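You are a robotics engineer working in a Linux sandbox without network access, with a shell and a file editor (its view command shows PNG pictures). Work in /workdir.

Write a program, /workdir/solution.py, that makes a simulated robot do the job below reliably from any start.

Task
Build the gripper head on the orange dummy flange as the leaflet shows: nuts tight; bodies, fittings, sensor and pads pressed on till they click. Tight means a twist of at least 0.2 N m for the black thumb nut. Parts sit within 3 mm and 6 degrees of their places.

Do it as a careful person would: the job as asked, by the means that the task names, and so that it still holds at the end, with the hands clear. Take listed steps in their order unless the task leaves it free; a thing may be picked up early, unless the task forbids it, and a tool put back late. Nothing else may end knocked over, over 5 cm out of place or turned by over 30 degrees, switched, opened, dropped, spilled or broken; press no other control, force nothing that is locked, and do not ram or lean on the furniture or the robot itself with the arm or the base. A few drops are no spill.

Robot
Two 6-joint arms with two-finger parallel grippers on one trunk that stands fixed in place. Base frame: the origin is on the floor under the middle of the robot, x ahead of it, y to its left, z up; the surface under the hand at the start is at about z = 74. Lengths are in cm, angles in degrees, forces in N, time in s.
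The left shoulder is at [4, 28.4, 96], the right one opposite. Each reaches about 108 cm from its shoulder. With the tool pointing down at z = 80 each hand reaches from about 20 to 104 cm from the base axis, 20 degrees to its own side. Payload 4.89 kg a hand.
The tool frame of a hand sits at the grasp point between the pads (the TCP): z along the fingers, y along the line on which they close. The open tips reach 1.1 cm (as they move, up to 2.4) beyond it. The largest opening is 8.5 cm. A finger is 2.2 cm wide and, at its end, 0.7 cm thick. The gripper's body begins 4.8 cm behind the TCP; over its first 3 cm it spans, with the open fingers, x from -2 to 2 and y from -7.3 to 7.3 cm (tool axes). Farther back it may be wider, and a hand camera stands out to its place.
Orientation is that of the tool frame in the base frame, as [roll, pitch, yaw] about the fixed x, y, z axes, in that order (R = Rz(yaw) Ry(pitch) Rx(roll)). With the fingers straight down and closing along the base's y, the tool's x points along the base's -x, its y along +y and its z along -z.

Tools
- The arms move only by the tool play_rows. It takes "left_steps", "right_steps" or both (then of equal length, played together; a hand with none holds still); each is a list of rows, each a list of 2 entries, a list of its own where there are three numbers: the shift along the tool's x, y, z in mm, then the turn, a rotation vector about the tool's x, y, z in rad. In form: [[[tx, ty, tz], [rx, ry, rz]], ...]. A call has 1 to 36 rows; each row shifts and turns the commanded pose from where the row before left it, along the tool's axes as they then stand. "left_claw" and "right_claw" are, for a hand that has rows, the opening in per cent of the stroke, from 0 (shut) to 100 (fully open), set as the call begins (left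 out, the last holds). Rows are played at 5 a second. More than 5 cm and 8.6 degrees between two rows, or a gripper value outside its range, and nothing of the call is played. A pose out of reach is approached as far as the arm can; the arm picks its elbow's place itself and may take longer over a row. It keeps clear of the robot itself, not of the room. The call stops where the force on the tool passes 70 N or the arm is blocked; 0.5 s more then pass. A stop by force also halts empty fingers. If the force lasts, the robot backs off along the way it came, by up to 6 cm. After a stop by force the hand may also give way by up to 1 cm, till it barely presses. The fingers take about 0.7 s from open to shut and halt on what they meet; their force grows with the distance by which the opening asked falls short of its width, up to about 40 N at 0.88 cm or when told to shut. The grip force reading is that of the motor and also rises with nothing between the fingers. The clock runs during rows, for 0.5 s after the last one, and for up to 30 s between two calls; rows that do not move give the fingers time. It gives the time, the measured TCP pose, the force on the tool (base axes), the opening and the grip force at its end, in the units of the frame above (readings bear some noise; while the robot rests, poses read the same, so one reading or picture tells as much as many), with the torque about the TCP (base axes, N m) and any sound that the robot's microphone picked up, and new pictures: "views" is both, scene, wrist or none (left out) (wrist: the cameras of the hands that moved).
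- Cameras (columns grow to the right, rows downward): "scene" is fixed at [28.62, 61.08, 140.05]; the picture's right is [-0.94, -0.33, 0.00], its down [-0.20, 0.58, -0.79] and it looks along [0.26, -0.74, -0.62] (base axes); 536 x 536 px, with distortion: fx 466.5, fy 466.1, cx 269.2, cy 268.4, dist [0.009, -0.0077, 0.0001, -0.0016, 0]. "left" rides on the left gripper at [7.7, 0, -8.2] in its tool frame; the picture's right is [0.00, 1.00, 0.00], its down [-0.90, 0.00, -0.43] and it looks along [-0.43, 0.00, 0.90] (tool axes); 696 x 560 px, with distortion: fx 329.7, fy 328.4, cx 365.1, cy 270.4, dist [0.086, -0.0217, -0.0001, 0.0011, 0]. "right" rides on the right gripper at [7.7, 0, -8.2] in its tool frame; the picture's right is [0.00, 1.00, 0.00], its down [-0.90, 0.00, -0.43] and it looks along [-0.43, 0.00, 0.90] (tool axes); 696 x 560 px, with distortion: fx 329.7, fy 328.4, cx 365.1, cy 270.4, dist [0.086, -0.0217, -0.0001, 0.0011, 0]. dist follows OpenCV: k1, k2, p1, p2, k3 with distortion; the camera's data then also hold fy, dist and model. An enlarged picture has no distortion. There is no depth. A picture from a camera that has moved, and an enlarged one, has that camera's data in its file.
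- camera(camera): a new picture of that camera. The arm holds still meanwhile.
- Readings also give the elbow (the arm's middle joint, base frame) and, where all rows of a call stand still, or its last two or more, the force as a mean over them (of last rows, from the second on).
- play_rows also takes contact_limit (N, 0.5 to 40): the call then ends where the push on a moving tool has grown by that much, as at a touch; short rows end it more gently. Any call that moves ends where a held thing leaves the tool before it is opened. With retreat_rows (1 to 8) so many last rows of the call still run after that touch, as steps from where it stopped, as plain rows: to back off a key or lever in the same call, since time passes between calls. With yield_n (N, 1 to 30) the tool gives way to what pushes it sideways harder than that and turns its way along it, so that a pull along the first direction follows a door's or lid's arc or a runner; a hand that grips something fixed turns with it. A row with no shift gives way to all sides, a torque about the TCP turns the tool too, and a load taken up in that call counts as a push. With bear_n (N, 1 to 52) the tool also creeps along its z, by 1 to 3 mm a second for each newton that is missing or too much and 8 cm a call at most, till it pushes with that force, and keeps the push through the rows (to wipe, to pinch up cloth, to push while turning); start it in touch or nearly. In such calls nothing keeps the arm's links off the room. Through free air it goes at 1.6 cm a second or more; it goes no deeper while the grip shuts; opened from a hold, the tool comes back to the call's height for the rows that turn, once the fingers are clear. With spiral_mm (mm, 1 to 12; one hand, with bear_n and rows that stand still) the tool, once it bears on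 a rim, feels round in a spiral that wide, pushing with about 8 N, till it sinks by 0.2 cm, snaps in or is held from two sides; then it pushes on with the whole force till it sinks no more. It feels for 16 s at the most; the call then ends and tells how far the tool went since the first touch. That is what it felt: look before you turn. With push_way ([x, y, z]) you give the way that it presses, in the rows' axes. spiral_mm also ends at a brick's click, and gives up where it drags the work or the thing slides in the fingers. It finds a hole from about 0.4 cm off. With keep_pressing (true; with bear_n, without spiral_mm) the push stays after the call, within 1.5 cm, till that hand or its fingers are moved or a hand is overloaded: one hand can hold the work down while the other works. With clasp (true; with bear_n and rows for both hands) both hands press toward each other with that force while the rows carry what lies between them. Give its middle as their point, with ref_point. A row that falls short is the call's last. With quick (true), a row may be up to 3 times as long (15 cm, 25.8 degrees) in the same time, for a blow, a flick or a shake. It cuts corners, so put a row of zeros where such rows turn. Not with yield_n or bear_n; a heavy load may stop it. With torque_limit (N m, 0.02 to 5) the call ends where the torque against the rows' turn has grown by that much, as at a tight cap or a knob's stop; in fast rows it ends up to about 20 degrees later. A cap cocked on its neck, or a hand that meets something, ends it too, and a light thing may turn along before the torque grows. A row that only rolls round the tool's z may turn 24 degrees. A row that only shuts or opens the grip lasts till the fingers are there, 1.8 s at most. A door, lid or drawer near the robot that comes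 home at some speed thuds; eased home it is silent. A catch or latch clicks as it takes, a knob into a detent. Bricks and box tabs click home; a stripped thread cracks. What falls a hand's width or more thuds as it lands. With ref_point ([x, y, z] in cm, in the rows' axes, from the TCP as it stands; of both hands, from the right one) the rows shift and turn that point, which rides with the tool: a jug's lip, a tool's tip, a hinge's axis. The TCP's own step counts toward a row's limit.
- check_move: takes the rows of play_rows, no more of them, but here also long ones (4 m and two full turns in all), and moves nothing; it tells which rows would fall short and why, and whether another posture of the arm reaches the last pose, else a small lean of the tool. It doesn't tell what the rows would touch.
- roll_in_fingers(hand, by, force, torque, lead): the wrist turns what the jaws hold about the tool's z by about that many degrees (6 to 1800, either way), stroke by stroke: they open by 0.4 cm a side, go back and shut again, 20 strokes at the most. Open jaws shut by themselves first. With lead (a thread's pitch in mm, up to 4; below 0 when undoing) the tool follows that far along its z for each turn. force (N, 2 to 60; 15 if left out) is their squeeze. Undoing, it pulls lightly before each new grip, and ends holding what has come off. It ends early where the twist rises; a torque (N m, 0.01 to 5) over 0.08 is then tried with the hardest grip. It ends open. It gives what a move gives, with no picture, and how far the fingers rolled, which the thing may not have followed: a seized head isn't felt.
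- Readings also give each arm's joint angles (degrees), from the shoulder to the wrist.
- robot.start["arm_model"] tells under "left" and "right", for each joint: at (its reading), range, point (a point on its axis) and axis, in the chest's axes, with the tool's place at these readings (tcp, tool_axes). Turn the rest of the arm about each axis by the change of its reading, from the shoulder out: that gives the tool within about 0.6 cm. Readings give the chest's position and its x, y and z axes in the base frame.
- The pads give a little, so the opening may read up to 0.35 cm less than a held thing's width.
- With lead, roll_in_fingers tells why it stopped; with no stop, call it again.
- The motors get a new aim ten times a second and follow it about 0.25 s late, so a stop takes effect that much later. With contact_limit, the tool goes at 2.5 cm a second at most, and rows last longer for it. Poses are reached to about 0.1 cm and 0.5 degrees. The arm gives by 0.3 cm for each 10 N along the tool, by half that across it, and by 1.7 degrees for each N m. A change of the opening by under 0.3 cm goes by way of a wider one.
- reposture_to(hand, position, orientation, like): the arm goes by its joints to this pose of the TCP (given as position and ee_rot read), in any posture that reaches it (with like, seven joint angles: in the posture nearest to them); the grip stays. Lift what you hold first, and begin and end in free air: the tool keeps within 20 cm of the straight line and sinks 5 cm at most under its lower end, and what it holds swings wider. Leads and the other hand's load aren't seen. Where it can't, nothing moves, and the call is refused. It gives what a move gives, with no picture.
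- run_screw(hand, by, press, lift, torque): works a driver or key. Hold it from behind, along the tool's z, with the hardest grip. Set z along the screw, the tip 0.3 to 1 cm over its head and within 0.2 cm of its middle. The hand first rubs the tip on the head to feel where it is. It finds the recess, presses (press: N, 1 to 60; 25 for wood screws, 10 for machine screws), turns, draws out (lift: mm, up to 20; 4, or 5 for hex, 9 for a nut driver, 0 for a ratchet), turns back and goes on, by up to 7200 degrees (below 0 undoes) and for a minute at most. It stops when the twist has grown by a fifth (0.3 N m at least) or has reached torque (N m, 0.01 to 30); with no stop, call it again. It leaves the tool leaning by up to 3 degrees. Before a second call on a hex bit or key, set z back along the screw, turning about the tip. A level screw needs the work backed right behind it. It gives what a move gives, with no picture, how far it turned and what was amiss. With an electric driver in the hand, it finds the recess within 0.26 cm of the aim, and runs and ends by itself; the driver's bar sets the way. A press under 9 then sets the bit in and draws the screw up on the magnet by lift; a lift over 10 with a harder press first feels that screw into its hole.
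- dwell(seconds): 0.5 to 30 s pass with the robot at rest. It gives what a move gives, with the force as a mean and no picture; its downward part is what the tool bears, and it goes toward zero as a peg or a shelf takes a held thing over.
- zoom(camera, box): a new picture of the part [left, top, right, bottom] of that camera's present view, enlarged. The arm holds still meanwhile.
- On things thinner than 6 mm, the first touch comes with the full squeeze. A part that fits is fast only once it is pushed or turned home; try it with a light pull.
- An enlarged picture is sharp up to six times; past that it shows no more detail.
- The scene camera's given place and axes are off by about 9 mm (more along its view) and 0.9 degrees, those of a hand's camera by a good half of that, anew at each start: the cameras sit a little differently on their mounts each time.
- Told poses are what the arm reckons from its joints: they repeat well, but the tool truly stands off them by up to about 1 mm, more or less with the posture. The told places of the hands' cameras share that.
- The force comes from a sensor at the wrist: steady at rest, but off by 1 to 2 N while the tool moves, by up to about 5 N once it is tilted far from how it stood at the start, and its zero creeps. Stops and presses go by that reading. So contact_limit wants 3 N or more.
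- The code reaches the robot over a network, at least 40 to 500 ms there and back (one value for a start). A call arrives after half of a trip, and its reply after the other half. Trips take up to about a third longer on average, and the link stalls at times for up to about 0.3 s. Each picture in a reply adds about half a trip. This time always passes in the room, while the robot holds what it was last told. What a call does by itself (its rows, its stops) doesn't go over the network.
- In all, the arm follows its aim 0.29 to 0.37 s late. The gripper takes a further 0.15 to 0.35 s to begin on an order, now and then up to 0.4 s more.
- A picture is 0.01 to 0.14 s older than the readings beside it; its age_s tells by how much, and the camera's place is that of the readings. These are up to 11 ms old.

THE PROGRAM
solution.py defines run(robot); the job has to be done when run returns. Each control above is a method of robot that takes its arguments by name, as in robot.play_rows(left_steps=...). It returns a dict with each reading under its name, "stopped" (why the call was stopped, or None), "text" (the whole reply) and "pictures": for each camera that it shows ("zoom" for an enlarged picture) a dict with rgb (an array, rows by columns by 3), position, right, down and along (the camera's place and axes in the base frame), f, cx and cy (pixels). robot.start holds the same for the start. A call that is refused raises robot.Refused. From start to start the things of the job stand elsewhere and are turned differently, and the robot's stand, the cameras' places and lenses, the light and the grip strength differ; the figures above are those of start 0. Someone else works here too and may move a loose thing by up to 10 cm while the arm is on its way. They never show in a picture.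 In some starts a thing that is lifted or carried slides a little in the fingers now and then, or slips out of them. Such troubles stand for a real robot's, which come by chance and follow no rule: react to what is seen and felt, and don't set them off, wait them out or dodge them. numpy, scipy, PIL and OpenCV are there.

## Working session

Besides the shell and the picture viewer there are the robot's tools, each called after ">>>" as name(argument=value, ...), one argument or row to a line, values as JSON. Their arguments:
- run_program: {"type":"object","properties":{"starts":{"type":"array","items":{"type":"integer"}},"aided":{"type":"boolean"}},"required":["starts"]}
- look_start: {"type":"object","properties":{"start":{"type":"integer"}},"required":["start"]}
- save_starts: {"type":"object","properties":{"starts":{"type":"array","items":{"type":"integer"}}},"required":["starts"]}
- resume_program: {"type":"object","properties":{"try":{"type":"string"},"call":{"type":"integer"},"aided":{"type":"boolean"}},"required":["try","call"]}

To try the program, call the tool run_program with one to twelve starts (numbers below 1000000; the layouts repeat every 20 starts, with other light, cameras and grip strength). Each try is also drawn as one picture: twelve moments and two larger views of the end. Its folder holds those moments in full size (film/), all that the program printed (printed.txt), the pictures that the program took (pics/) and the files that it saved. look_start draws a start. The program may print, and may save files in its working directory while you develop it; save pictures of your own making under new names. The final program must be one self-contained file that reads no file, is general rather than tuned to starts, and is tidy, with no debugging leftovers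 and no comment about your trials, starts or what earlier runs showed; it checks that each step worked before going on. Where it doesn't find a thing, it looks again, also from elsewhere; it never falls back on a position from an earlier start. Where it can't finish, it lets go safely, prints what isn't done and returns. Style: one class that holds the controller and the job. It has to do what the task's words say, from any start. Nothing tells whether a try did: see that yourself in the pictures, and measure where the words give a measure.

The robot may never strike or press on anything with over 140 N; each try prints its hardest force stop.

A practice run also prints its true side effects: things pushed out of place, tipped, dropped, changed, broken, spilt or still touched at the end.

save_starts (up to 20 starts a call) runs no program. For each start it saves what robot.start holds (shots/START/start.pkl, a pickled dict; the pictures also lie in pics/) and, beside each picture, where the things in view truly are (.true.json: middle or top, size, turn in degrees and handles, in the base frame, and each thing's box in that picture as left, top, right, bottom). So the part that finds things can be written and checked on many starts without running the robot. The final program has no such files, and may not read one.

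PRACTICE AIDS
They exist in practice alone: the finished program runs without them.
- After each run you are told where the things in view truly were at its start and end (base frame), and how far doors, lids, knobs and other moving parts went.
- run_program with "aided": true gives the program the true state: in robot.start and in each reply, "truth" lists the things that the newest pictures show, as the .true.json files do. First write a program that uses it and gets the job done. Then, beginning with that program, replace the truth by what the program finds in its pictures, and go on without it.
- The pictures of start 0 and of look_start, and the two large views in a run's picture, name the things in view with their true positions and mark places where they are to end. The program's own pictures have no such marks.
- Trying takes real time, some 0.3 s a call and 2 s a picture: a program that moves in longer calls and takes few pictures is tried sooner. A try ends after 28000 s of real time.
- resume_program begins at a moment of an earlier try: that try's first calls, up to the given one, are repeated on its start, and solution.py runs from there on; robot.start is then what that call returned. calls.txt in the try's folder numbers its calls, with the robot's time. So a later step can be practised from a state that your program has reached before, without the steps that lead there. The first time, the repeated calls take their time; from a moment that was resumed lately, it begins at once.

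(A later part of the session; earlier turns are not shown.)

```bash
cd /workdir && cat src/60_job.py
```

```text
    # ---- choosing a grip

    def rate(self, hand, poses, offsets, widths, things, slacks=(0.4, 0.2), away=raised):
        """For each tool pose in a part's frame, the best of the part's poses: the tool pose, opening and cost.

        The fingers, opened by one of the slacks, must be free to move away."""
        tools = (poses[:, None] @ offsets).reshape(-1, 4, 4)
        widths = np.tile(widths, len(poses))
        slopes = np.degrees(np.arccos(np.clip(-tools[:, 2, 2], -1, 1)))
        posture = postures(self.arms[hand], tools)
        costs, openings = np.full(len(tools), np.inf), np.zeros(len(tools))
        for width in set(widths):
            index = np.flatnonzero(posture.reached & (widths == width) & (slopes < 63) & (abs(tools[:, 2, 1]) < 0.72))
            index = index[self.room(hand, tools[index], width, things) > 0.08] if len(index) else index
            for rank, slack in enumerate(slacks):
                if len(index):
                    path = np.concatenate([away(tools[index], length) for length in (0.6, 1.7, 3.2, 5, APPROACH)])
                    room = self.room(hand, path, width + 2 * slack, things).reshape(5, -1).min(axis=0)
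                    room = np.minimum(room, clearance(carried(tools[index], hand_balls(width + 2 * slack)), things) + 0.1)
                    cost = 7 * rank + 40 * np.maximum(0.65 - room, 0) + 120 * np.maximum(0.3 - room, 0)
                    cost[room < 0.12] = np.inf
                    better = index[cost < costs[index]]
                    costs[index], openings[better] = np.minimum(costs[index], cost), width + 2 * slack
                    index = index[cost > 7 * (rank + 1)]
        costs += 0.4 * slopes + 6 * (posture.spin / 150) ** 2 + 0.5 * np.maximum(np.abs(posture.bend - 87) - 55, 0)
        costs += 60 * np.repeat(poses[:, 2, 3] - poses[0, 2, 3], len(offsets))
        for failed in self.failed_grips:
            costs += 40 * (np.abs(tools - failed) * [3, 3, 3, 1] < 1).all(axis=(1, 2))
        best = costs.reshape(len(poses), -1).argmin(axis=0) * len(offsets) + np.arange(len(offsets))
        return Record(tools=tools[best], openings=openings[best], costs=costs[best])

    def ways_to_take(self, part, grips, things):
        """The grips by which either hand can take a part up from among the things, the best first."""
        tables = []
        for hand in self.flanges:
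            take = self.rate(hand, alike(part.kind, part.pose), grips.approaches, grips.spans, things,
                             (0.9, 0.5, 0.25), drawn_back)
            tables.append(Record(**vars(grips), takes=take.tools, openings=take.openings, hands=np.full(len(take.tools), hand)))
            tables[-1].costs = grips.costs + take.costs + 4 * (hand != self.hand)
        ways = joined(tables)
        return some_of(ways, np.argsort(ways.costs)[:np.isfinite(ways.costs).sum()])

    def taking_cost(self, part, things):
        """How much speaks against the best way to take a part up from among the things."""
        return min(self.ways_to_take(part, grips_under(part.kind, 20), things).costs, default=np.inf)

    def plan_with(self, ways, part, goal):
        """Of the ways to take a part, the best one by which it can be put down in the goal's pose, or None."""
        things = self.things(part, *self.mounted) + [self.as_drawn(seat) for seat in self.mounted]
        drops = (0,) if goal.host or part.kind in SLENDER and not is_lying(goal.pose) else (0, 0.25, 0.6, 1.1)
        pose = self.as_drawn(goal).pose if goal.host else goal.pose
        poses = np.concatenate([shift(z=drop) @ alike(part.kind, pose) for drop in drops])
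        best = None
        for first, hand in itertools.product(range(0, len(ways.costs), 60), self.flanges):
            some = some_of(ways, first + np.flatnonzero(ways.hands[first:first + 60] == hand))
            if len(some.costs) and (not best or best.cost > some.costs[0] + 8):
                put = self.rate(hand, poses, some.tools, some.widths, things)
                costs = some.costs + 1.5 * put.costs
                k = costs.argmin()
                best = cheapest([best, Record(
                    part=part, goal=goal, hand=hand, cost=costs[k], grip=inverse(some.tools[k]), width=some.widths[k],
                    approach=some.approaches[k], span=some.spans[k], take=some.takes[k], opening=some.openings[k],
                    put=put.tools[k], release=put.openings[k])])
        return best

    def plan(self, part, seat, *left_out):
        """The best way to bring a part to a seat, or None."""
        for limit in (11, 22, MAKESHIFT):
            ways = self.ways_to_take(part, grips_under(part.kind, limit), self.things(part, *left_out))
            plan = self.plan_with(ways, part, seat)
            if plan and plan.cost < limit + 16:
                break
        return plan

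    def free_places(self, part):
        """Ways in which a part could rest on the mat with room round it, the handiest place first."""
        grid = ground_grid(self.bench, (-21, 8, -32, 33), 2, 0).reshape(-1, 3)
        things = self.things(part)
        room = clearance(np.c_[grid + 0.5 * UP, np.zeros(len(grid))][:, None], things, 7)
        costs = 0.1 * np.linalg.norm(grid[:, :2] - [56, self.bench[1, 3] / 2], axis=1) - room
        while np.isfinite(costs.min()):
            place = grid[costs.argmin()]
            costs[np.linalg.norm(grid - place, axis=1) < 7] = np.inf
            for rotation, period in RESTS[part.kind]:
                for yaw in range(0, period if period > 90 else 1, 45):
                    pose = resting(part.form, turn("z", yaw + heading(self.bench)) @ rotation, place)
                    goal = Record(kind=part.kind, form=part.form, pose=pose, depth=0.0, host=None)
                    if clearance(points_of(goal), things) > 1:
                        yield goal

    def detour(self, part):
        """The best way to bring a part to a place on the mat from which it is easier to put on."""
        seat, things = next(seat for seat in self.open_seats() if seat.kind == part.kind), self.things(part)
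        ways, plans = self.ways_to_take(part, grips_of(part.kind), things), []
        if min(ways.costs, default=np.inf) > 60 or part.kind == "beam" and lean(part.pose) > 100:
            more = self.ways_to_take(part, askew_grips(part.kind), things)
            ways = joined([ways] + [some_of(more, np.flatnonzero(more.widths == width)[:30]) for width in set(more.widths)])
        for place in itertools.islice(self.free_places(part), 60 if len(ways.costs) else 0):
            is_new = distance(place.pose, part.pose) > 5 or lean(inverse(place.pose) @ part.pose) > 40
            plan = self.plan_with(ways, part, place) if is_new else None
            if plan and (not plans or plan.cost < cheapest(plans).cost):
                onward = self.plan(place, seat, part)
                plan.cost += onward.cost if onward else 300 + 3 * lean(place.pose)
                plans.append(plan)
                if cheapest(plans).cost < ways.costs[0] + 45 + 10 * len(plans):
                    break
        return cheapest(plans)

    def gets_hemmed_in(self, part):
        """Whether a part would be hard to take once the parts before it are mounted, and is easier to take now."""
        last = max(k for k, seat in enumerate(self.seats) if seat.kind == part.kind)
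        coming = self.seats[len(self.mounted):last]
        if not any(np.linalg.norm((middle_of(part) - middle_of(seat))[:2]) < 9 for seat in coming):
            return False
        later = self.taking_cost(part, self.things(part) + coming)
        return later > 40 and later > self.taking_cost(part, self.things(part)) + 15

    def choose(self, seat):
        """What to do next for a seat: take a part straight there, or first to a better place, or clear its way."""
        parts = [part for part in self.loose if part.kind == seat.kind]
        parts = [part for part in parts if middle_of(part)[2] > MAT_LEVEL + DISC_TOP] or parts
        others = [part for part in self.loose if part.kind != seat.kind]
        plan = None
        for other in others:
            if not plan and self.gets_hemmed_in(other):
                plan = self.detour(other)
        plan = plan or cheapest(self.plan(part, seat) for part in parts) or cheapest(self.detour(part) for part in parts)
        for part in parts:
            plan = plan or self.clear_round(part)
        return plan

    def clear_round(self, part):
        """The best way to lay aside a neighbour that keeps the fingers from a part, or None."""
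        near = [other for other in self.loose if other is not part and clearance(points_of(other), [part], 9) < 5]
        if self.taking_cost(part, self.things(part, *near)) + 15 >= self.taking_cost(part, self.things(part)):
            return None
        near.sort(key=lambda other: (self.taking_cost(part, self.things(part, other)), distance(other.pose, part.pose)))
        return next(filter(None, map(self.detour, near)), None)

    def plan_push(self, part, push):
        """The best way to hold the shut fingers for a push, or None.  The cost tells where it gets the part."""
        things, plans = self.things(part), []
        below = apply(inverse(self.bench), [middle_of(push.moved)]) * [1, 1, 0] - 4 * UP
        points = points_of(push.moved) + [0, 0, 0.1, 0]
        if clearance(points, self.things(*self.loose) + self.on_bench(TABLE_TOP)) < -0.05 or outside(TABLE_TOP, below)[0] > -3:
            return None
        tilts = [(0, 0)] + [slope * turn("z", yaw)[:2, 0] for slope in (15, 28, 40) for yaw in range(0, 360, 20)]
        turns = np.array([tool_pose([0, 0, 0], yaw, tilt) @ shift(z=-tip_reach(0)) for yaw in range(-90, 270, 45) for tilt in tilts])
        heights = points_of(part)[:, 2]
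        turns[:, 2, 3] += heights.min() - carried(turns, hand_balls(0))[:, :, 2].min(axis=1)
        for hand, back, over in itertools.product(self.flanges, (1.8, 2.8), (0.2, 1.05)[:1 + (np.ptp(heights) > 1.3)]):
            stops = [shift(*(push.point + along * push.way)[:2], over) for along in (-back, PUSH / 2 - 1, PUSH - 1)]
            tools = turns[postures(self.arms[hand], stops[0] @ turns).reached]
            for stop, length in ((0, 0), (1, 0), (2, 0), (0, 3), (0, APPROACH), (2, 3), (2, APPROACH)):
                if len(tools):
                    tools = tools[self.room(hand, drawn_back(stops[stop] @ tools, length), 0, things + [part] * (stop == 0)) > 0.15]
            plans += [Record(part=part, hand=hand, start=stops[0] @ tool, end=stops[-1] @ tool,
                             cost=0.4 * (180 - lean(tool)) - back + 10 * over) for tool in tools]
        plan = cheapest(plans)
        if plan:
            before, after = (np.linalg.norm(middle_of(one) - apply(self.bench, [-12, 0, 0])) for one in (part, push.moved))
            plan.cost += min(self.taking_cost(push.moved, things), 150 if after < max(before, 25) else np.inf)
            plan.cost += 5 * after + 100 * (clearance(points, things) < -0.05)
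        return plan
```

```bash
cd /workdir && cat src/70_mount.py
```

```text
    # ---- taking up and putting down

    def visit(self, part, hand, tool, gap):
        """Brings a hand over a part, which then no longer counts as lying there, and measures it from close by."""
        self.use(hand)
        self.failed_grips.append(tool)
        if not self.travel(drawn_back(tool, APPROACH), gap, settle=2):
            raise Setback("there is no way to the part")
        view = self.look(middle_of(part), part.form.radius + 3)
        self.forget(part)
        seen = measure([view], part.kind, part.pose, self.things(), 0.6)
        NOTE("take", view, seen, part)
        if not seen.sure:
            raise Setback("the part is not where it was")
        return settled(seen)

    def lift(self, length):
        """Takes the hand up or, where there is more room that way, back along its fingers."""
        paths = [np.array([away(self.tool(), stop) for stop in np.linspace(1, length, int(length))]) for away in (raised, drawn_back)]
        rooms = [min(*self.room(self.hand, path, self.gap(), self.things(), self.load), 0.3) for path in paths]
        return self.follow(paths[np.argmax(rooms)], settle=1, contact_limit=20)

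    def nudge(self, plan):
        """Slides a part that cannot be gripped a little way over the table."""
        self.visit(plan.part, plan.hand, plan.start, 3)
        self.play([STILL], 0)
        if self.glide(plan.start, 0.5, contact_limit=5) or distance(self.tool(), plan.start) < 0.3:
            self.glide(moved_to(plan.end, [*plan.end[:2, 3], self.tool()[2, 3]]), 0.4, contact_limit=8)
            self.glide(shift(*0.6 * unit((plan.start - plan.end)[:3, 3])) @ self.tool(), 0.4)
        self.lift(APPROACH)
        self.search(plan.end[:3, 3])

    def take(self, plan):
        """Grips a part and lifts it."""
        part = plan.part
        pose = self.visit(part, plan.hand, plan.take, plan.opening)
        tool = nearest_alike(part.kind, pose, plan.take @ inverse(plan.approach)) @ plan.approach
        self.glide(drawn_back(tool, APPROACH))
        if not self.glide(tool, 0.5, contact_limit=5) and distance(self.tool(), tool) > 0.3:
            raise Setback("the fingers met something")
        self.play([STILL], 0)
        if not min(plan.width, plan.span) - 0.5 < self.gap() < max(plan.width, plan.span) + 0.3:
            self.play([STILL], plan.opening)
            raise Setback("the fingers did not close on the part")
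        grip = shift(*apply(inverse(self.tool()), tool[:3, 3]) * [1, 0, 1]) @ plan.grip
        self.load = Record(kind=part.kind, form=part.form, grip=grip, gripped=grip, width=plan.width)
        lifted = self.lift(APPROACH)
        self.check_load()
        if not lifted and distance(self.tool(), tool) < 4:
            self.glide(tool, 0.5, contact_limit=5)
            self.let_go(plan.opening)
            raise Setback("the part is caught")
        self.failed_grips.pop()

    def check_load(self):
        if "left the tool" in (self.reply["stopped"] or ""):
            self.play([STILL] * 2, 0)
        if self.gap() < 0.3:
            self.load = None
            raise Setback("the part slipped out of the fingers")

    def carry(self, goal):
        arrived = self.travel(goal, settle=2)
        self.check_load()
        if not arrived:
            raise Setback("there is no way to carry the part")

    def aim(self, goal):
        """The tool pose, near the present one, that has the load in the goal's pose."""
        return nearest_alike(goal.kind, goal.pose, self.tool() @ self.load.grip) @ inverse(self.load.grip)

    def sight(self, goal, views):
        """Measures how the load lies in the fingers, and, from this view and the last, where its seat is."""
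        load = self.load
        middle, entry = apply(self.tool() @ load.grip, load.form.middle), apply(goal.pose, [0, 0, goal.depth])
        view = self.look((middle + entry) / 2, load.form.radius + 3)
        view.screens = [Record(form=hand_shape(load.width + 0.2), pose=view.tool)]
        held = find_held(view, load.kind, load.gripped)
        NOTE("slid" if held.slid else "held", view, held, Record(pose=view.tool @ load.gripped))
        load.grip = inverse(view.tool) @ held.pose
        view.screens.append(held)
        views.append(view)
        if goal.host:
            host = goal.host
            expected = self.flanges[self.hand] @ host.place
            others = [thing for thing in self.things(host) if not thing.form is host.form is FLANGE]
            found = Record(kind=host.kind, form=host.form)
            found.pose = fit(views[-2:], host.form, expected, [0.3, 0.3, 0.06, 0.3, 0.3, 2], (0.3, 0.2, 0.12, 0.08, 0.06), others)
            found.match = agreement([view], host.form, found.pose, others)
            NOTE("host", view, found, Record(pose=expected))
            goal.pose, goal.seen_by = found.pose @ inverse(host.place) @ goal.place, self.hand

    def hover(self, goal, views):
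        """Brings the load just over its goal, looking until it is there."""
        for _ in range(4):
            self.sight(goal, views)
            tool = self.aim(goal)
            above = shift(z=goal.depth + 0.4) @ tool
            if self.room(self.hand, np.array([above, tool]), self.load.width, self.things()).min() < -0.25:
                raise Setback("the part lies badly in the fingers")
            if is_near(self.tool(), above, 0.35, 2):
                break
            self.glide(above, 0.7, settle=1, contact_limit=6)
            self.check_load()
        return tool

    def lower(self, tool, depth):
        """Lowers the load to a tool pose till it touches, slowly at the rim.  Tells how much higher it stays."""
        heights = np.r_[[depth + 0.35] * 2, np.arange(depth + 0.25, depth - 0.4, -0.08), np.arange(depth - 0.5, -0.6, -0.2)]
        self.follow([shift(z=z) @ tool for z in heights], contact_limit=4)
        self.check_load()
        return self.measured()[2, 3] - tool[2, 3]

    def let_go(self, gap):
        self.play([STILL], gap)
        self.load = None
        self.lift(5)

    def set_down(self, plan):
        place = plan.goal
        place.pose = plan.put @ plan.grip
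        self.carry(shift(z=2) @ plan.put)
        self.lower(self.hover(place, []) if plan.span == plan.width and place.kind not in FLAT else plan.put, 0)
        self.let_go(plan.release)
        self.search(middle_of(place))

    # ---- putting a part on

    def clicks_due(self, *seats):
        """How many more catches have to be heard to take for the mounted parts and these to be fast."""
        return sum(seat.kind in CLICKING for seat in [*self.mounted, *seats]) - self.clicks

    def insert(self, seat):
        """Feels for the seat and presses the load in."""
        views, rims = [], []
        for along, across in PECKS:
            tool = self.hover(seat, views)
            self.goal = tool
            tool = shift(*(along * np.cross(UP, tool[:3, 1]) + across * tool[:3, 1])) @ tool
            rims.append(self.press(seat, tool) - seat.depth)
            if rims[-1] < -0.55:
                return
            if len(rims) > 1 and min(rims[-2:]) > 0.2:
                self.load.gripped = shift(*-min(rims[-2:]) * tool[2, :3]) @ self.load.grip
                rims.clear()
            self.glide(shift(z=seat.depth + 0.45 + max(rims[-1:] + [0])) @ tool, 0.3, settle=1)
            self.check_load()
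        raise Setback("the part does not go in")

    def press(self, seat, tool):
        """Lowers the load and, if it enters the seat, presses harder step by step.  Tells how much higher it stays."""
        clicks = self.clicks
        height = self.lower(tool, seat.depth)
        for force, entered in ((7, 0.1), (10, 0.55), (15, 0.55)):
            home = self.clicks > clicks or height < -0.15 if seat.kind in CLICKING else height < (0.95 if seat.kind == "nut" else 0.25)
            if home or height > seat.depth - entered:
                break
            here = moved_to(tool, self.measured()[:3, 3])
            self.follow([shift(z=-down) @ here for down in np.r_[0, np.arange(0, height + 0.8, 0.1)]], contact_limit=force)
            self.check_load()
            height = self.measured()[2, 3] - tool[2, 3]
        return height

    def stroke(self, seat, degrees, pace, gap, torque):
        """Grips a nut afresh and turns it on.  Tells whether the twist rose to the torque."""
        def roll(total, step, sink):
            count = int(abs(total) / step) + 1
            return [np.array([0, 0, sink / count, 0, 0, np.radians(total / count)])] * count

        arm, width = self.arms[self.hand], HOLDS["nut"][0][0]
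        tool = tool_pose(apply(seat.pose, [0, 0, 0.45 + tip_reach(width)]), tool_numbers(arm, self.tool())[3])
        self.play([STILL], width + 0.9)
        if not is_near(self.tool(), tool, 0.4, 2):
            self.glide(tool, 0.5, contact_limit=8)
        back = roll(postures(arm, tool[None]).spin[0] - degrees / 2, 23, 0)
        self.play([untwist(inverse(self.tool()) @ tool)] + back)
        self.play([STILL], gap)
        if abs(self.gap() - width) > 0.3:
            raise Setback("the nut is not on its stud")
        return "torque" in self.play(roll(degrees, pace, NUT_LEAD * degrees / 360), torque_limit=torque)

    def reach_down(self, tools, gap, seat):
        """Brings a hand over the first of the tool poses at a seat that it has room for, and returns that pose."""
        options = [(min(room, 0.6) - 0.01 * rank - 0.2 * (hand != self.hand), hand, tool) for hand in self.flanges
                   for placed in [self.flanges[hand] @ inverse(self.flanges[seat.seen_by]) @ tools]
                   for rank, (tool, room) in enumerate(zip(placed, self.room(hand, placed, gap, self.things(seat))))]
        merit, hand, tool = max(options, key=lambda option: option[0])
        self.use(hand)
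        if merit < -1 or not self.travel(shift(z=5) @ tool, gap, settle=2):
            raise Setback("there is no way to the part")
        seat.pose, seat.seen_by = self.flanges[hand] @ inverse(self.flanges[seat.seen_by]) @ seat.pose, hand
        return tool

    def tighten(self, seat):
        """Runs a nut down with a light grip, then tightens it with the hardest, well past the twist that is asked."""
        self.reach_down(tool_pose(apply(seat.pose, [0, 0, 3]))[None], 3.5, seat)
        any(self.stroke(seat, 316, 20, 2.1, 0.1) for _ in range(10))
        if not any(self.stroke(seat, 100, 3, 0, 0.24) for _ in range(5)):
            raise Setback("the nut does not get tight")
        self.stroke(seat, 50, 2, 0, 0.36)
        self.let_go(3.4)

    def push_home(self, seat, force):
        """Presses on a part that stands in its seat with the shut finger tips."""
        top = apply(seat.pose, [0, 0, seat.form.corners[:, 2].max()])
        tools = np.array([tool_pose(top, heading(seat.pose) + yaw, (0, -tilt)) @ shift(z=-tip_reach(0) - tilt / 80)
                          for tilt in (0, 8, 16) for yaw in (-90, 0, 180, 90)])
        tool = self.reach_down(tools, 0, seat)
        if self.glide(shift(z=0.7) @ tool, 0.3, settle=1, contact_limit=force):
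            self.glide(shift(z=-0.8) @ tool, 0.06, contact_limit=force)
        self.glide(shift(z=5) @ self.tool(), 1.0)
        self.play([STILL], 4)

    def height_in(self, seat, views, rises=(0,)):
        """How far above its place the views show a part in a seat, or None if they show none there."""
        others, found = self.things(seat), []
        for rise in rises:
            pose = fit(views, seat.form, shift(z=rise) @ seat.pose, [0.06, 0.06, 0.3, 1, 1, 3], (0.3, 0.2, 0.12, 0.08), others)
            match = agreement(views, seat.form, pose, others, 0.1 * (len(views) > 1))
            NOTE("done", views[-1], Record(kind=seat.kind, form=seat.form, pose=pose, match=match), seat)
            x, y, z = apply(inverse(seat.pose), pose[:3, 3])
            if min(match.edges, match.explained, match.colours + 0.15) > 0.5 and np.hypot(x, y) < 0.3:
                found.append((match.merit, z))
        return max(found)[1] if found else None

    def inspect(self, seat):
        """Looks at a seat from three sides for a part in it.  Gives its height as height_in does."""
        views = self.views_round(middle_of(seat), 24, seat.form.radius + 3)
        return self.height_in(seat, views, np.arange(0, seat.depth - 0.3, 0.4))

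    def is_down(self, seat):
        """Whether the part in a seat is seen to be right down."""
        height = self.height_in(seat, [self.look(middle_of(seat), seat.form.radius + 3)])
        if height is None or height > SEATED:
            height = self.inspect(seat)
        if height is None:
            raise Setback("the part does not sit in its place")
        return height < SEATED

    def make_fast(self, seat):
        """Finishes a part that stands in its seat, and counts it as mounted once it is seen and heard to be home."""
        if seat.kind == "nut":
            self.tighten(seat)
        for force in (6, 10, 14, None):
            if self.is_down(seat) and (self.clicks_due(seat) <= 0 or not force):
                self.mounted.append(seat)
                return
            if not force or seat.kind == "nut":
                raise Setback("the part does not go right down")
            self.push_home(seat, force)

    def uppermost(self):
        """The mounted parts that bear no other, the latest first."""
        return [seat for seat in self.mounted[::-1] if seat.kind != "plate" and not any(other.host is seat for other in self.mounted)]

    def close_catches(self):
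        """Presses on one part after the other for as long as a catch was heard to let go and not to take again."""
        for seat in self.uppermost():
            if self.clicks_due() > 0 and seat.kind != "nut":
                self.push_home(seat, 10)
        self.unheard += max(self.clicks_due(), 0)
        self.clicks += self.clicks_due()

    def mount(self, plan):
        seat = plan.goal
        self.carry(shift(z=seat.depth + 3.6) @ plan.put)
        self.insert(seat)
        self.let_go(plan.release)
        self.goal = None
        self.make_fast(seat)

    # ---- the whole job

    def free_hand(self):
        """Lifts the working hand clear, and lays what it holds on the mat."""
        self.goal = None
        if not self.load and self.reply[f"{self.hand}_grip_force"] > 2 and self.gap() > 0.3:
            self.play([STILL], self.gap() + 0.8)
        self.lift(max(MAT_LEVEL + 11 - self.tool()[2, 3], 4))
        load = self.load
        if load:
            for place in self.free_places(load):
                put = self.rate(self.hand, alike(load.kind, place.pose), inverse(load.grip)[None], [load.width], self.things())
                if self.gap() < 0.3:
                    break
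                if np.isfinite(put.costs[0]) and self.travel(shift(z=4) @ put.tools[0]):
                    self.glide(shift(z=-1) @ put.tools[0], 0.2, contact_limit=4)
                    break
            self.let_go(self.gap() + 0.8)

    def recover(self, seat):
        """After a setback: empties the hand, and finds what is missing, be it in the seat."""
        self.free_hand()
        point = self.tool()[:3, 3]
        at_seat = np.linalg.norm(point[:2] - seat.pose[:2, 3]) < 4
        if not at_seat:
            self.search(point)
        if seat.kind in self.missing() and self.inspect(seat) is not None:
            self.make_fast(seat)
        elif at_seat:
            self.search(point)

    def advance(self, seat):
        """Does the next thing toward filling a seat."""
        plan = self.choose(seat)
        PLAN(seat, plan)
        if plan:
            self.take(plan)
            (self.mount if plan.goal is seat else self.set_down)(plan)
            return
        parts = [part for part in self.loose if part.kind == seat.kind]
        plan = cheapest(self.plan_push(part, push) for part in parts for push in pushes(part))
        if not plan:
            raise Setback("the part cannot be reached" if parts else "no such part is found")
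        self.nudge(plan)

    def build(self, seat, step):
        """Brings a part to a seat and makes it fast there, making good what goes wrong on the way."""
        reason = "it took too many steps"
        for _ in range(ATTEMPTS):
            try:
                step(seat)
                step = self.advance
            except Setback as setback:
                P("!!", setback)
                step, reason = self.recover, setback
            if is_among(seat, self.mounted):
                return
        raise Setback(f"the {seat.kind} could not be put on: {reason}")

    def check_over(self):
        """Looks once more at the parts on top, and puts on again any that has come off."""
        for seat in self.uppermost():
            view = self.look_at(middle_of(seat), 22, seat.form.radius + 3, list(self.flanges))
            height = self.height_in(seat, [view]) if view else None
            if height is None or height > SEATED:
                height = self.inspect(seat)
            if height is None or height > SEATED:
                self.mounted = [other for other in self.mounted if other is not seat]
                self.build(seat, self.recover if height is None else self.make_fast)

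    def park(self):
        """Lets go of anything held and takes both hands clear."""
        if self.hand and self.rests:
            if self.load or self.tool()[2, 3] < MAT_LEVEL + 18:
                self.free_hand()
            for self.hand in (self.hand, HANDS[self.hand == "left"]):
                self.travel(self.rests[self.hand], STROKE)

    def run(self):
        try:
            self.find_bench()
            self.choose_rests()
            self.survey()
            if self.missing():
                self.search(apply(self.bench, [7, 0, 0]))
            for seat in self.seats:
                self.build(seat, self.advance)
                self.close_catches()
            self.check_over()
            self.close_catches()
        except Setback as setback:
            print(f"Stopped because {setback}.  Not mounted: {', '.join(seat.kind for seat in self.open_seats()) or 'nothing'}.")
        finally:
            self.park()
        if self.unheard:
            print(f"{self.unheard} of the parts sit in their places but were not heard to click.")
```

```bash
cd /workdir && cat src/50_motion.py
```

```text
# -------------------------------------------------------------------------------------------- the job

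HANDS = ("left", "right")
STILL = np.zeros(6)
APPROACH = 7.5
ATTEMPTS = 30
SEATED = 0.3

# Where to try next when a part lands on the rim of its seat: along the finger pads, and across them.
PECKS = [(0, 0)] + sorted(((0.08 * i + 0.04 * (j % 2), 0.07 * j) for i in range(-4, 5) for j in range(-2, 3)),
                          key=lambda peck: np.hypot(peck[0], 1.6 * peck[1]))[:27]


def rounded(step):
    return np.r_[np.round(step[:3], 2), np.round(step[3:], 4)]


class Setback(Exception):
    """A step did not work and has to be made good."""


class GripperHeadJob:
    """Holds the robot, what is known of the bench, and the steps of the job."""

    def __init__(self, robot):
        self.robot = robot
        self.reply = robot.start
        self.commanded = {hand: self.measured(hand) for hand in HANDS}
        self.clicks = 0
        self.unheard = 0
        self.arms = {hand: arm_of(robot.start, hand) for hand in HANDS}
        self.corrections = {hand: np.eye(4) for hand in HANDS}
        self.rests = {}
        self.seats = leaflet_seats()
        self.bench = None
        self.flanges = {}
        self.leaflet = None
        self.loose = []
        self.mounted = []
        self.failed_grips = []
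        self.load = None
        self.hand = None

    # ---- the robot

    def call(self, name, **arguments):
        """Calls a control of the robot, keeps its readings, and counts the catches that are heard to take or let go."""
        try:
            reply = getattr(self.robot, name)(**arguments)
        except self.robot.Refused as refusal:
            raise Setback(f"the robot refused {name}: {refusal}") from refusal
        for heard in re.findall(r"heard: (.*)", reply.get("text") or ""):
            self.clicks += heard.count("snap") - heard.count("pop")
        if name not in ("camera", "zoom"):
            self.reply = reply
        return reply

    def measured(self, hand=None):
        hand = hand or self.hand
        pose = shift(*self.reply[f"{hand}_position"])
        pose[:3, :3] = Rotation.from_euler("xyz", self.reply[f"{hand}_ee_rot"], degrees=True).as_matrix()
        return pose

    def tool(self, hand=None):
        return self.commanded[hand or self.hand]

    def gap(self, hand=None):
        return float(np.clip(self.reply[f"{hand or self.hand}_finger_gap"], 0, STROKE))

    def play(self, steps, gap=None, **options):
        """Plays steps of the working tool, rounded as the robot rounds them.  Returns why it stopped, if it did."""
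        steps = [rounded(step) for step in steps]
        options[f"{self.hand}_steps"] = [[(10 * step[:3]).tolist(), step[3:].tolist()] for step in steps]
        if gap is not None:
            options[f"{self.hand}_claw"] = float(np.clip(100 * gap / STROKE, 0, 100))
        stopped = self.call("play_rows", **options)["stopped"] or ""
        rows = int(re.search(r"row (\d+)", stopped)[1]) if "row's line" in stopped else len(steps)
        tool = np.linalg.multi_dot([self.tool()] + [twist(step) for step in steps[:rows]])
        if "row's line" in stopped and "torque" not in stopped:
            way = unit(steps[rows - 1][:3])
            tool = tool @ shift(*way * (way @ apply(inverse(tool), self.measured()[:3, 3])))
        if stopped and ("row's line" not in stopped or not is_near(tool, self.measured(), 0.5, 2)):
            tool = self.measured()
        self.commanded[self.hand] = tool
        return stopped

    def follow(self, poses, gap=None, settle=0, **options):
        """Leads the tool through the poses, one a row.  Tells whether it got to the last."""
        poses = list(poses) + [poses[-1]] * settle
        for first in range(0, len(poses), 36):
            tool, steps = self.tool(), []
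            for pose in poses[first:first + 36]:
                steps.append(rounded(untwist(inverse(tool) @ pose)))
                tool = tool @ twist(steps[-1])
            if self.play(steps, gap, **options) or not is_near(self.measured(), tool, 0.8, 2):
                return False
        return True

    def glide(self, goal, step=1.5, **options):
        """A straight move."""
        arm = self.arms[self.hand]
        start, end = tool_numbers(arm, self.tool()), tool_numbers(arm, goal)
        end[3] = start[3] + (end[3] - start[3] + 180) % 360 - 180
        return self.follow(sweep(start, end, step), **options)

    def look(self, point=None, radius=None):
        """A view from the working hand's camera, enlarged round a point if one is given."""
        if point is None:
            picture = self.call("camera", camera=self.hand)["pictures"][self.hand]
        else:
            lens = self.robot.start["pictures"][self.hand]
            size = np.array(lens["rgb"].shape[1::-1])
            local = apply(inverse(self.tool() @ CAMERA_MOUNT @ self.corrections[self.hand]), point)
            depth = max(local[2], 3.0)
            half = np.clip(lens["f"] * radius / depth, 60, size / 2)
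            middle = np.clip(lens["f"] * local[:2] / depth + [lens["cx"], lens["cy"]], half, size - half)
            box = np.rint(np.r_[middle - half, middle + half]).astype(int).tolist()
            picture = self.call("zoom", camera=self.hand, box=box)["pictures"]["zoom"]
        return self.hand_view(self.hand, picture)

    def hand_view(self, hand, picture):
        tool = self.commanded[hand] = told_camera(picture) @ inverse(CAMERA_MOUNT)
        view = view_of(picture, self.corrections[hand], [Record(form=hand_shape(self.gap(hand)), pose=tool)])
        view.tool = tool
        return view

    # ---- keeping clear

    def on_bench(self, *forms):
        if self.bench is None:
            return []
        leaflet = self.leaflet or Record(form=LEAFLET_RANGE, pose=self.bench)
        return [leaflet if form is LEAFLET else Record(form=form, pose=self.bench) for form in forms]

    def things(self, *left_out):
        """All that stands on the bench."""
        parts = [part for part in self.loose + self.mounted if not is_among(part, left_out)]
        return self.on_bench(FLANGE, RACKS, LEAFLET, MACHINE) + parts

    def as_drawn(self, seat):
        """The part in a seat as the leaflet places it, free of the errors of measuring."""
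        return Record(form=seat.form, pose=self.bench @ seat.place)

    def arm_room(self, hand, tools, idle=None):
        """For each tool pose, how far the arm's links stay from everything; below zero if it is out of reach."""
        posture = postures(self.arms[hand], tools)
        room = clearance(posture.balls[:, :-3], self.on_bench(WALL, MACHINE, LEAFLET, TABLE_TOP), 6) - 0.6
        room = np.minimum(room, posture.balls[:, :17, 2].min(axis=1) - MAT_LEVEL - 7)
        body = carried(tools, hand_balls(STROKE)[-7:])
        room = np.minimum(room, balls_apart(body, posture.balls[:, -10:]) - 2)
        other = HANDS[hand == "left"]
        idle = self.rests.get(other) if idle is None else idle
        if idle is not None:
            theirs = np.concatenate([postures(self.arms[other], idle[None]).balls,
                                     carried(idle[None], np.r_[hand_balls(STROKE)[-7:], [[0, 0, -4, 7]]])], axis=1)
            room = np.minimum(room, balls_apart(np.concatenate([body, posture.balls[:, :17]], axis=1), theirs) - 3)
        return np.where(posture.reached, room, -9.0)

    def room(self, hand, tools, gap, things, load=None, idle=None):
        """For each tool pose, how far arm, hand and load stay from the things and the furniture."""
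        balls = hand_balls(gap)
        if load is not None:
            points = apply(load.grip, load.form.cloud)
            balls = np.vstack([balls, np.c_[points, np.zeros(len(points))][::1 + len(points) // 300]])
        fixed = self.on_bench(WALL, TABLE_TOP) + [Record(form=STAND, pose=np.eye(4))]
        rooms = []
        for some in np.array_split(tools, 1 + len(tools) // 500):
            placed = np.concatenate([carried(some, balls), postures(self.arms[hand], some).balls[:, 6:17]], axis=1)
            rooms.append(np.minimum(clearance(placed, things + fixed), self.arm_room(hand, some, idle) + 1))
        return np.concatenate(rooms)

    def route(self, goal, gap):
        """Tool poses that lead to the goal clear of everything, by way of higher places if need be."""
        arm, things, idle = self.arms[self.hand], self.things(), self.tool(HANDS[self.hand == "left"])

        def room(tools):
            return self.room(self.hand, tools, gap, things, self.load, idle)

        def is_free(a, b):
            if (a, b) not in legs:
                tools = sweep(stops[a], stops[b], 1.2, 4)
                wanted = np.full(len(tools), 2.0)
                for pose, tight in zip(ends, tightness):
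                    way = np.linalg.norm(tools[:, :3, 3] - pose[:3, 3], axis=1)
                    wanted = np.minimum(wanted, tight - 0.15 + 0.04 * np.maximum(way - 12, 0))
                legs[a, b] = postures(arm, tools[2:]).reached.all() and bool((room(tools) >= wanted).all())
            return legs[a, b]

        ends, legs = np.array([self.tool(), goal]), {}
        tightness = room(ends)
        start, end = (tool_numbers(arm, pose) for pose in ends)
        stops, firsts, lasts = [start, end], [0], [1]
        for numbers, chosen in ((start, firsts), (end, lasts)):
            inward = unit((arm.base - numbers[:3]) * [1, 1, 0] - [0, arm.base[1], 0])
            for height, back, level in itertools.product((88, 93, 99, 106, 118), (0, 4, 12, 25), (1, 0)):
                if height > numbers[2] - 6 and (level or back):
                    chosen.append(len(stops))
                    stops.append(np.r_[(numbers[:3] + back * inward)[:2], height, numbers[3], level * numbers[4:]])
        weights = np.array([1, 1, 1, 0.2, 0.3, 0.3])
        ways = [list(dict.fromkeys([0, a, b, 1])) for a in firsts for b in lasts]
        ways.sort(key=lambda way: np.linalg.norm(np.diff([stops[k] for k in way], axis=0) * weights, axis=1).sum())
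        for way in ways:
            pairs = list(zip(way, way[1:]))
            if all(is_free(*pair) for pair in pairs[::2] + pairs[1::2]):
                pace = 2.5 if self.load else 3.5
                return np.concatenate([sweep(stops[a], stops[b], pace, 7) for a, b in pairs])
        return None

    def travel(self, goal, gap=None, settle=1):
        poses = self.route(goal, max(self.gap(), gap or 0))
        return poses is not None and self.follow(poses, gap, settle)

    def choose_rests(self):
        """Where each arm waits while the other works."""
        for hand, side in zip(HANDS, (1, -1)):
            places = itertools.product((108, 116, 124), (32, 26, 20), (36, 42))
            tools = np.array([tool_pose([x, side * y, z]) for z, y, x in places])
            self.rests[hand] = tools[np.argmax(np.minimum(self.room(hand, tools, STROKE, self.things()), 2.5))]

    def use(self, hand):
        """Makes a hand the working one, after sending the other to its rest."""
        if hand != self.hand:
            self.hand = HANDS[hand == "left"]
            if distance(self.tool(), self.rests[self.hand]) > 2:
                self.travel(self.rests[self.hand], settle=0)
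            self.hand = hand

    def viewpoints(self, hand, point, away, yaw=None, tilt=(0, 0)):
        """Free tool poses from which the camera sees a point past the fingers, each with its cost, best first."""
        arm = self.arms[hand]
        if yaw is None:
            yaw = 0.5 * np.degrees(np.arctan2(point[1] - arm.base[1], point[0] - arm.base[0]))
        aim = shift(*(-CAMERA_MOUNT[:3, 3] - away * unit(np.array([-0.16, 0, 1]))))
        leans = (0, -12, 12, -24, 24, -38, 38)
        options = np.array(list(itertools.product((0, -30, 30, -70, 70), leans, leans)), float)
        tools = np.array([tool_pose(point, yaw + option[0], option[1:] + tilt) @ aim for option in options])
        costs = np.linalg.norm(options * [0.3, 1, 1], axis=1)
        order = [k for k in np.argsort(costs)[self.arm_room(hand, tools)[np.argsort(costs)] > 1][:30]]
        free = self.room(hand, tools[order], STROKE, self.things()) > 1.9 if order else []
        return [(costs[k], tools[k]) for k, fine in zip(order, free) if fine]

    def look_at(self, point, away, radius, hands=HANDS, **bearing):
        """Takes the handiest camera to where it sees a point well.  Returns the view, or None."""
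        options = [(cost + 8 * (hand != self.hand), hand, tool) for hand in hands
                   for cost, tool in self.viewpoints(hand, point, away, **bearing)[:3]]
        for _, hand, tool in sorted(options, key=lambda option: option[0]):
            self.use(hand)
            if self.travel(tool, STROKE, settle=2):
                return self.look(point, radius)
        return None

    # ---- finding things

    def find_bench(self):
        """Finds the flange in the first pictures, or else while the hands look about."""
        pictures = self.robot.start["pictures"]
        self.bench = find_flange([view_of(pictures["scene"], np.eye(4))]
                                 + [self.hand_view(hand, pictures[hand]) for hand in HANDS])
        for x, (self.hand, side) in itertools.product((55, 42, 68), zip(HANDS, (1, -1))):
            if self.bench is None and self.travel(tool_pose([x, 22 * side - 8, 114])):
                scene = view_of(self.call("camera", camera="scene")["pictures"]["scene"], np.eye(4))
                self.bench = find_flange([self.look(), scene])
        self.hand = None
        if self.bench is None:
            raise Setback("the flange is not found")

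    def calibrate_camera(self, hand, away):
        """Looks at the flange from several sides to learn how the hand's camera sits."""
        views = []
        for yaw, tilt in ((-75, (0, 0)), (0, (0, -28)), (0, (0, 8)), (75, (0, 0))):
            view = self.look_at(apply(self.bench, [0, 0, 3]), away, 15, [hand], yaw=yaw, tilt=tilt)
            views += [view] if view else []
        flange, correction = calibrate(views, self.bench, self.corrections[hand])
        if len(views) < 3 or agreement(views, FLANGE, flange).edges < 0.7:
            return False
        self.flanges[hand], self.corrections[hand] = flange, correction
        poses = list(self.flanges.values())
        self.bench = shift(*np.mean(poses, axis=0)[:2, 3], MAT_LEVEL) @ turn("z", heading(np.mean(poses, axis=0)))
        for seat in self.open_seats():
            seat.pose, seat.seen_by = flange @ seat.place, hand
        return True

    def views_of(self, places):
        views = [self.look_at(apply(self.bench, [x, y, 1]), 33, 17.5, list(self.flanges)) for x, y in places]
        return [view for view in views if view]

    def views_round(self, point, away, radius):
        """Views of a point from three sides."""
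        views = [self.look_at(point, away, radius, list(self.flanges), tilt=tilt) for tilt in ((22, 0), (0, -30), (-22, 0))]
        return [view for view in views if view]

    def open_seats(self):
        return [seat for seat in self.seats if not is_among(seat, self.mounted)]

    def missing(self):
        """The kinds of the parts that are needed and whose places are not known."""
        needed, known = (Counter(part.kind for part in parts) for parts in (self.open_seats(), self.loose))
        return list((needed - known).elements())

    def review(self, views, anywhere=False):
        """Forgets the loose parts whose places the views show empty, and adds the missing ones that they show.

        Those are sought on the table or, with anywhere, also on top of what stands there."""
        for part in list(self.loose):
            match = measure(views, part.kind, part.pose, self.things(part)).match
            if match.length > 5 * part.form.radius and match.edges < 0.4:
                self.forget(part)
                P("   forgot", part.kind, fm(middle_of(part)), round(match.edges, 2))
        things = self.things()
        supports = [thing for thing in things if anywhere and is_among(thing.form, BROAD)]
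        for part in find_parts(views, self.bench, things, self.missing(), supports):
            part.pose = grounded(part, self.bench)
            self.loose.append(part)
            NOTE("found", views[-1], part, part)

    def forget(self, part):
        self.loose = [other for other in self.loose if other is not part]

    def survey(self):
        """Looks over the whole bench for the parts."""
        views = []
        for hand, places in (("right", [(0, -16), (0, -33), (18, -35), (-17, -33), (-17, -16), (-17, 1), (0, 1)]),
                             ("left", [(0, 18), (18, 24), (0, 33), (-17, 35), (-17, 18)])):
            if hand not in self.flanges and not any(self.calibrate_camera(hand, away) for away in (28, 34, 24)):
                continue
            views += self.views_of(places)
        if not views:
            raise Setback("the flange cannot be measured")
        self.leaflet = self.leaflet or Record(form=LEAFLET, pose=find_leaflet(views, self.bench))
        self.review(views)
        if self.missing():
            self.review(views, True)

    def search(self, point):
        """Looks for missing parts round a point, then over the whole bench, then from close by round the flange."""
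        self.review(self.views_round(np.r_[point[:2], MAT_LEVEL + 1], 29, 23 if "beam" in self.missing() else 14), True)
        if self.missing():
            self.survey()
        for x, y in ((5, -10), (5, 10), (-4, 0), (0, -27), (6, 0)):
            if self.missing():
                self.review(self.views_round(apply(self.bench, [x, y, 1]), 27, 12), True)
```

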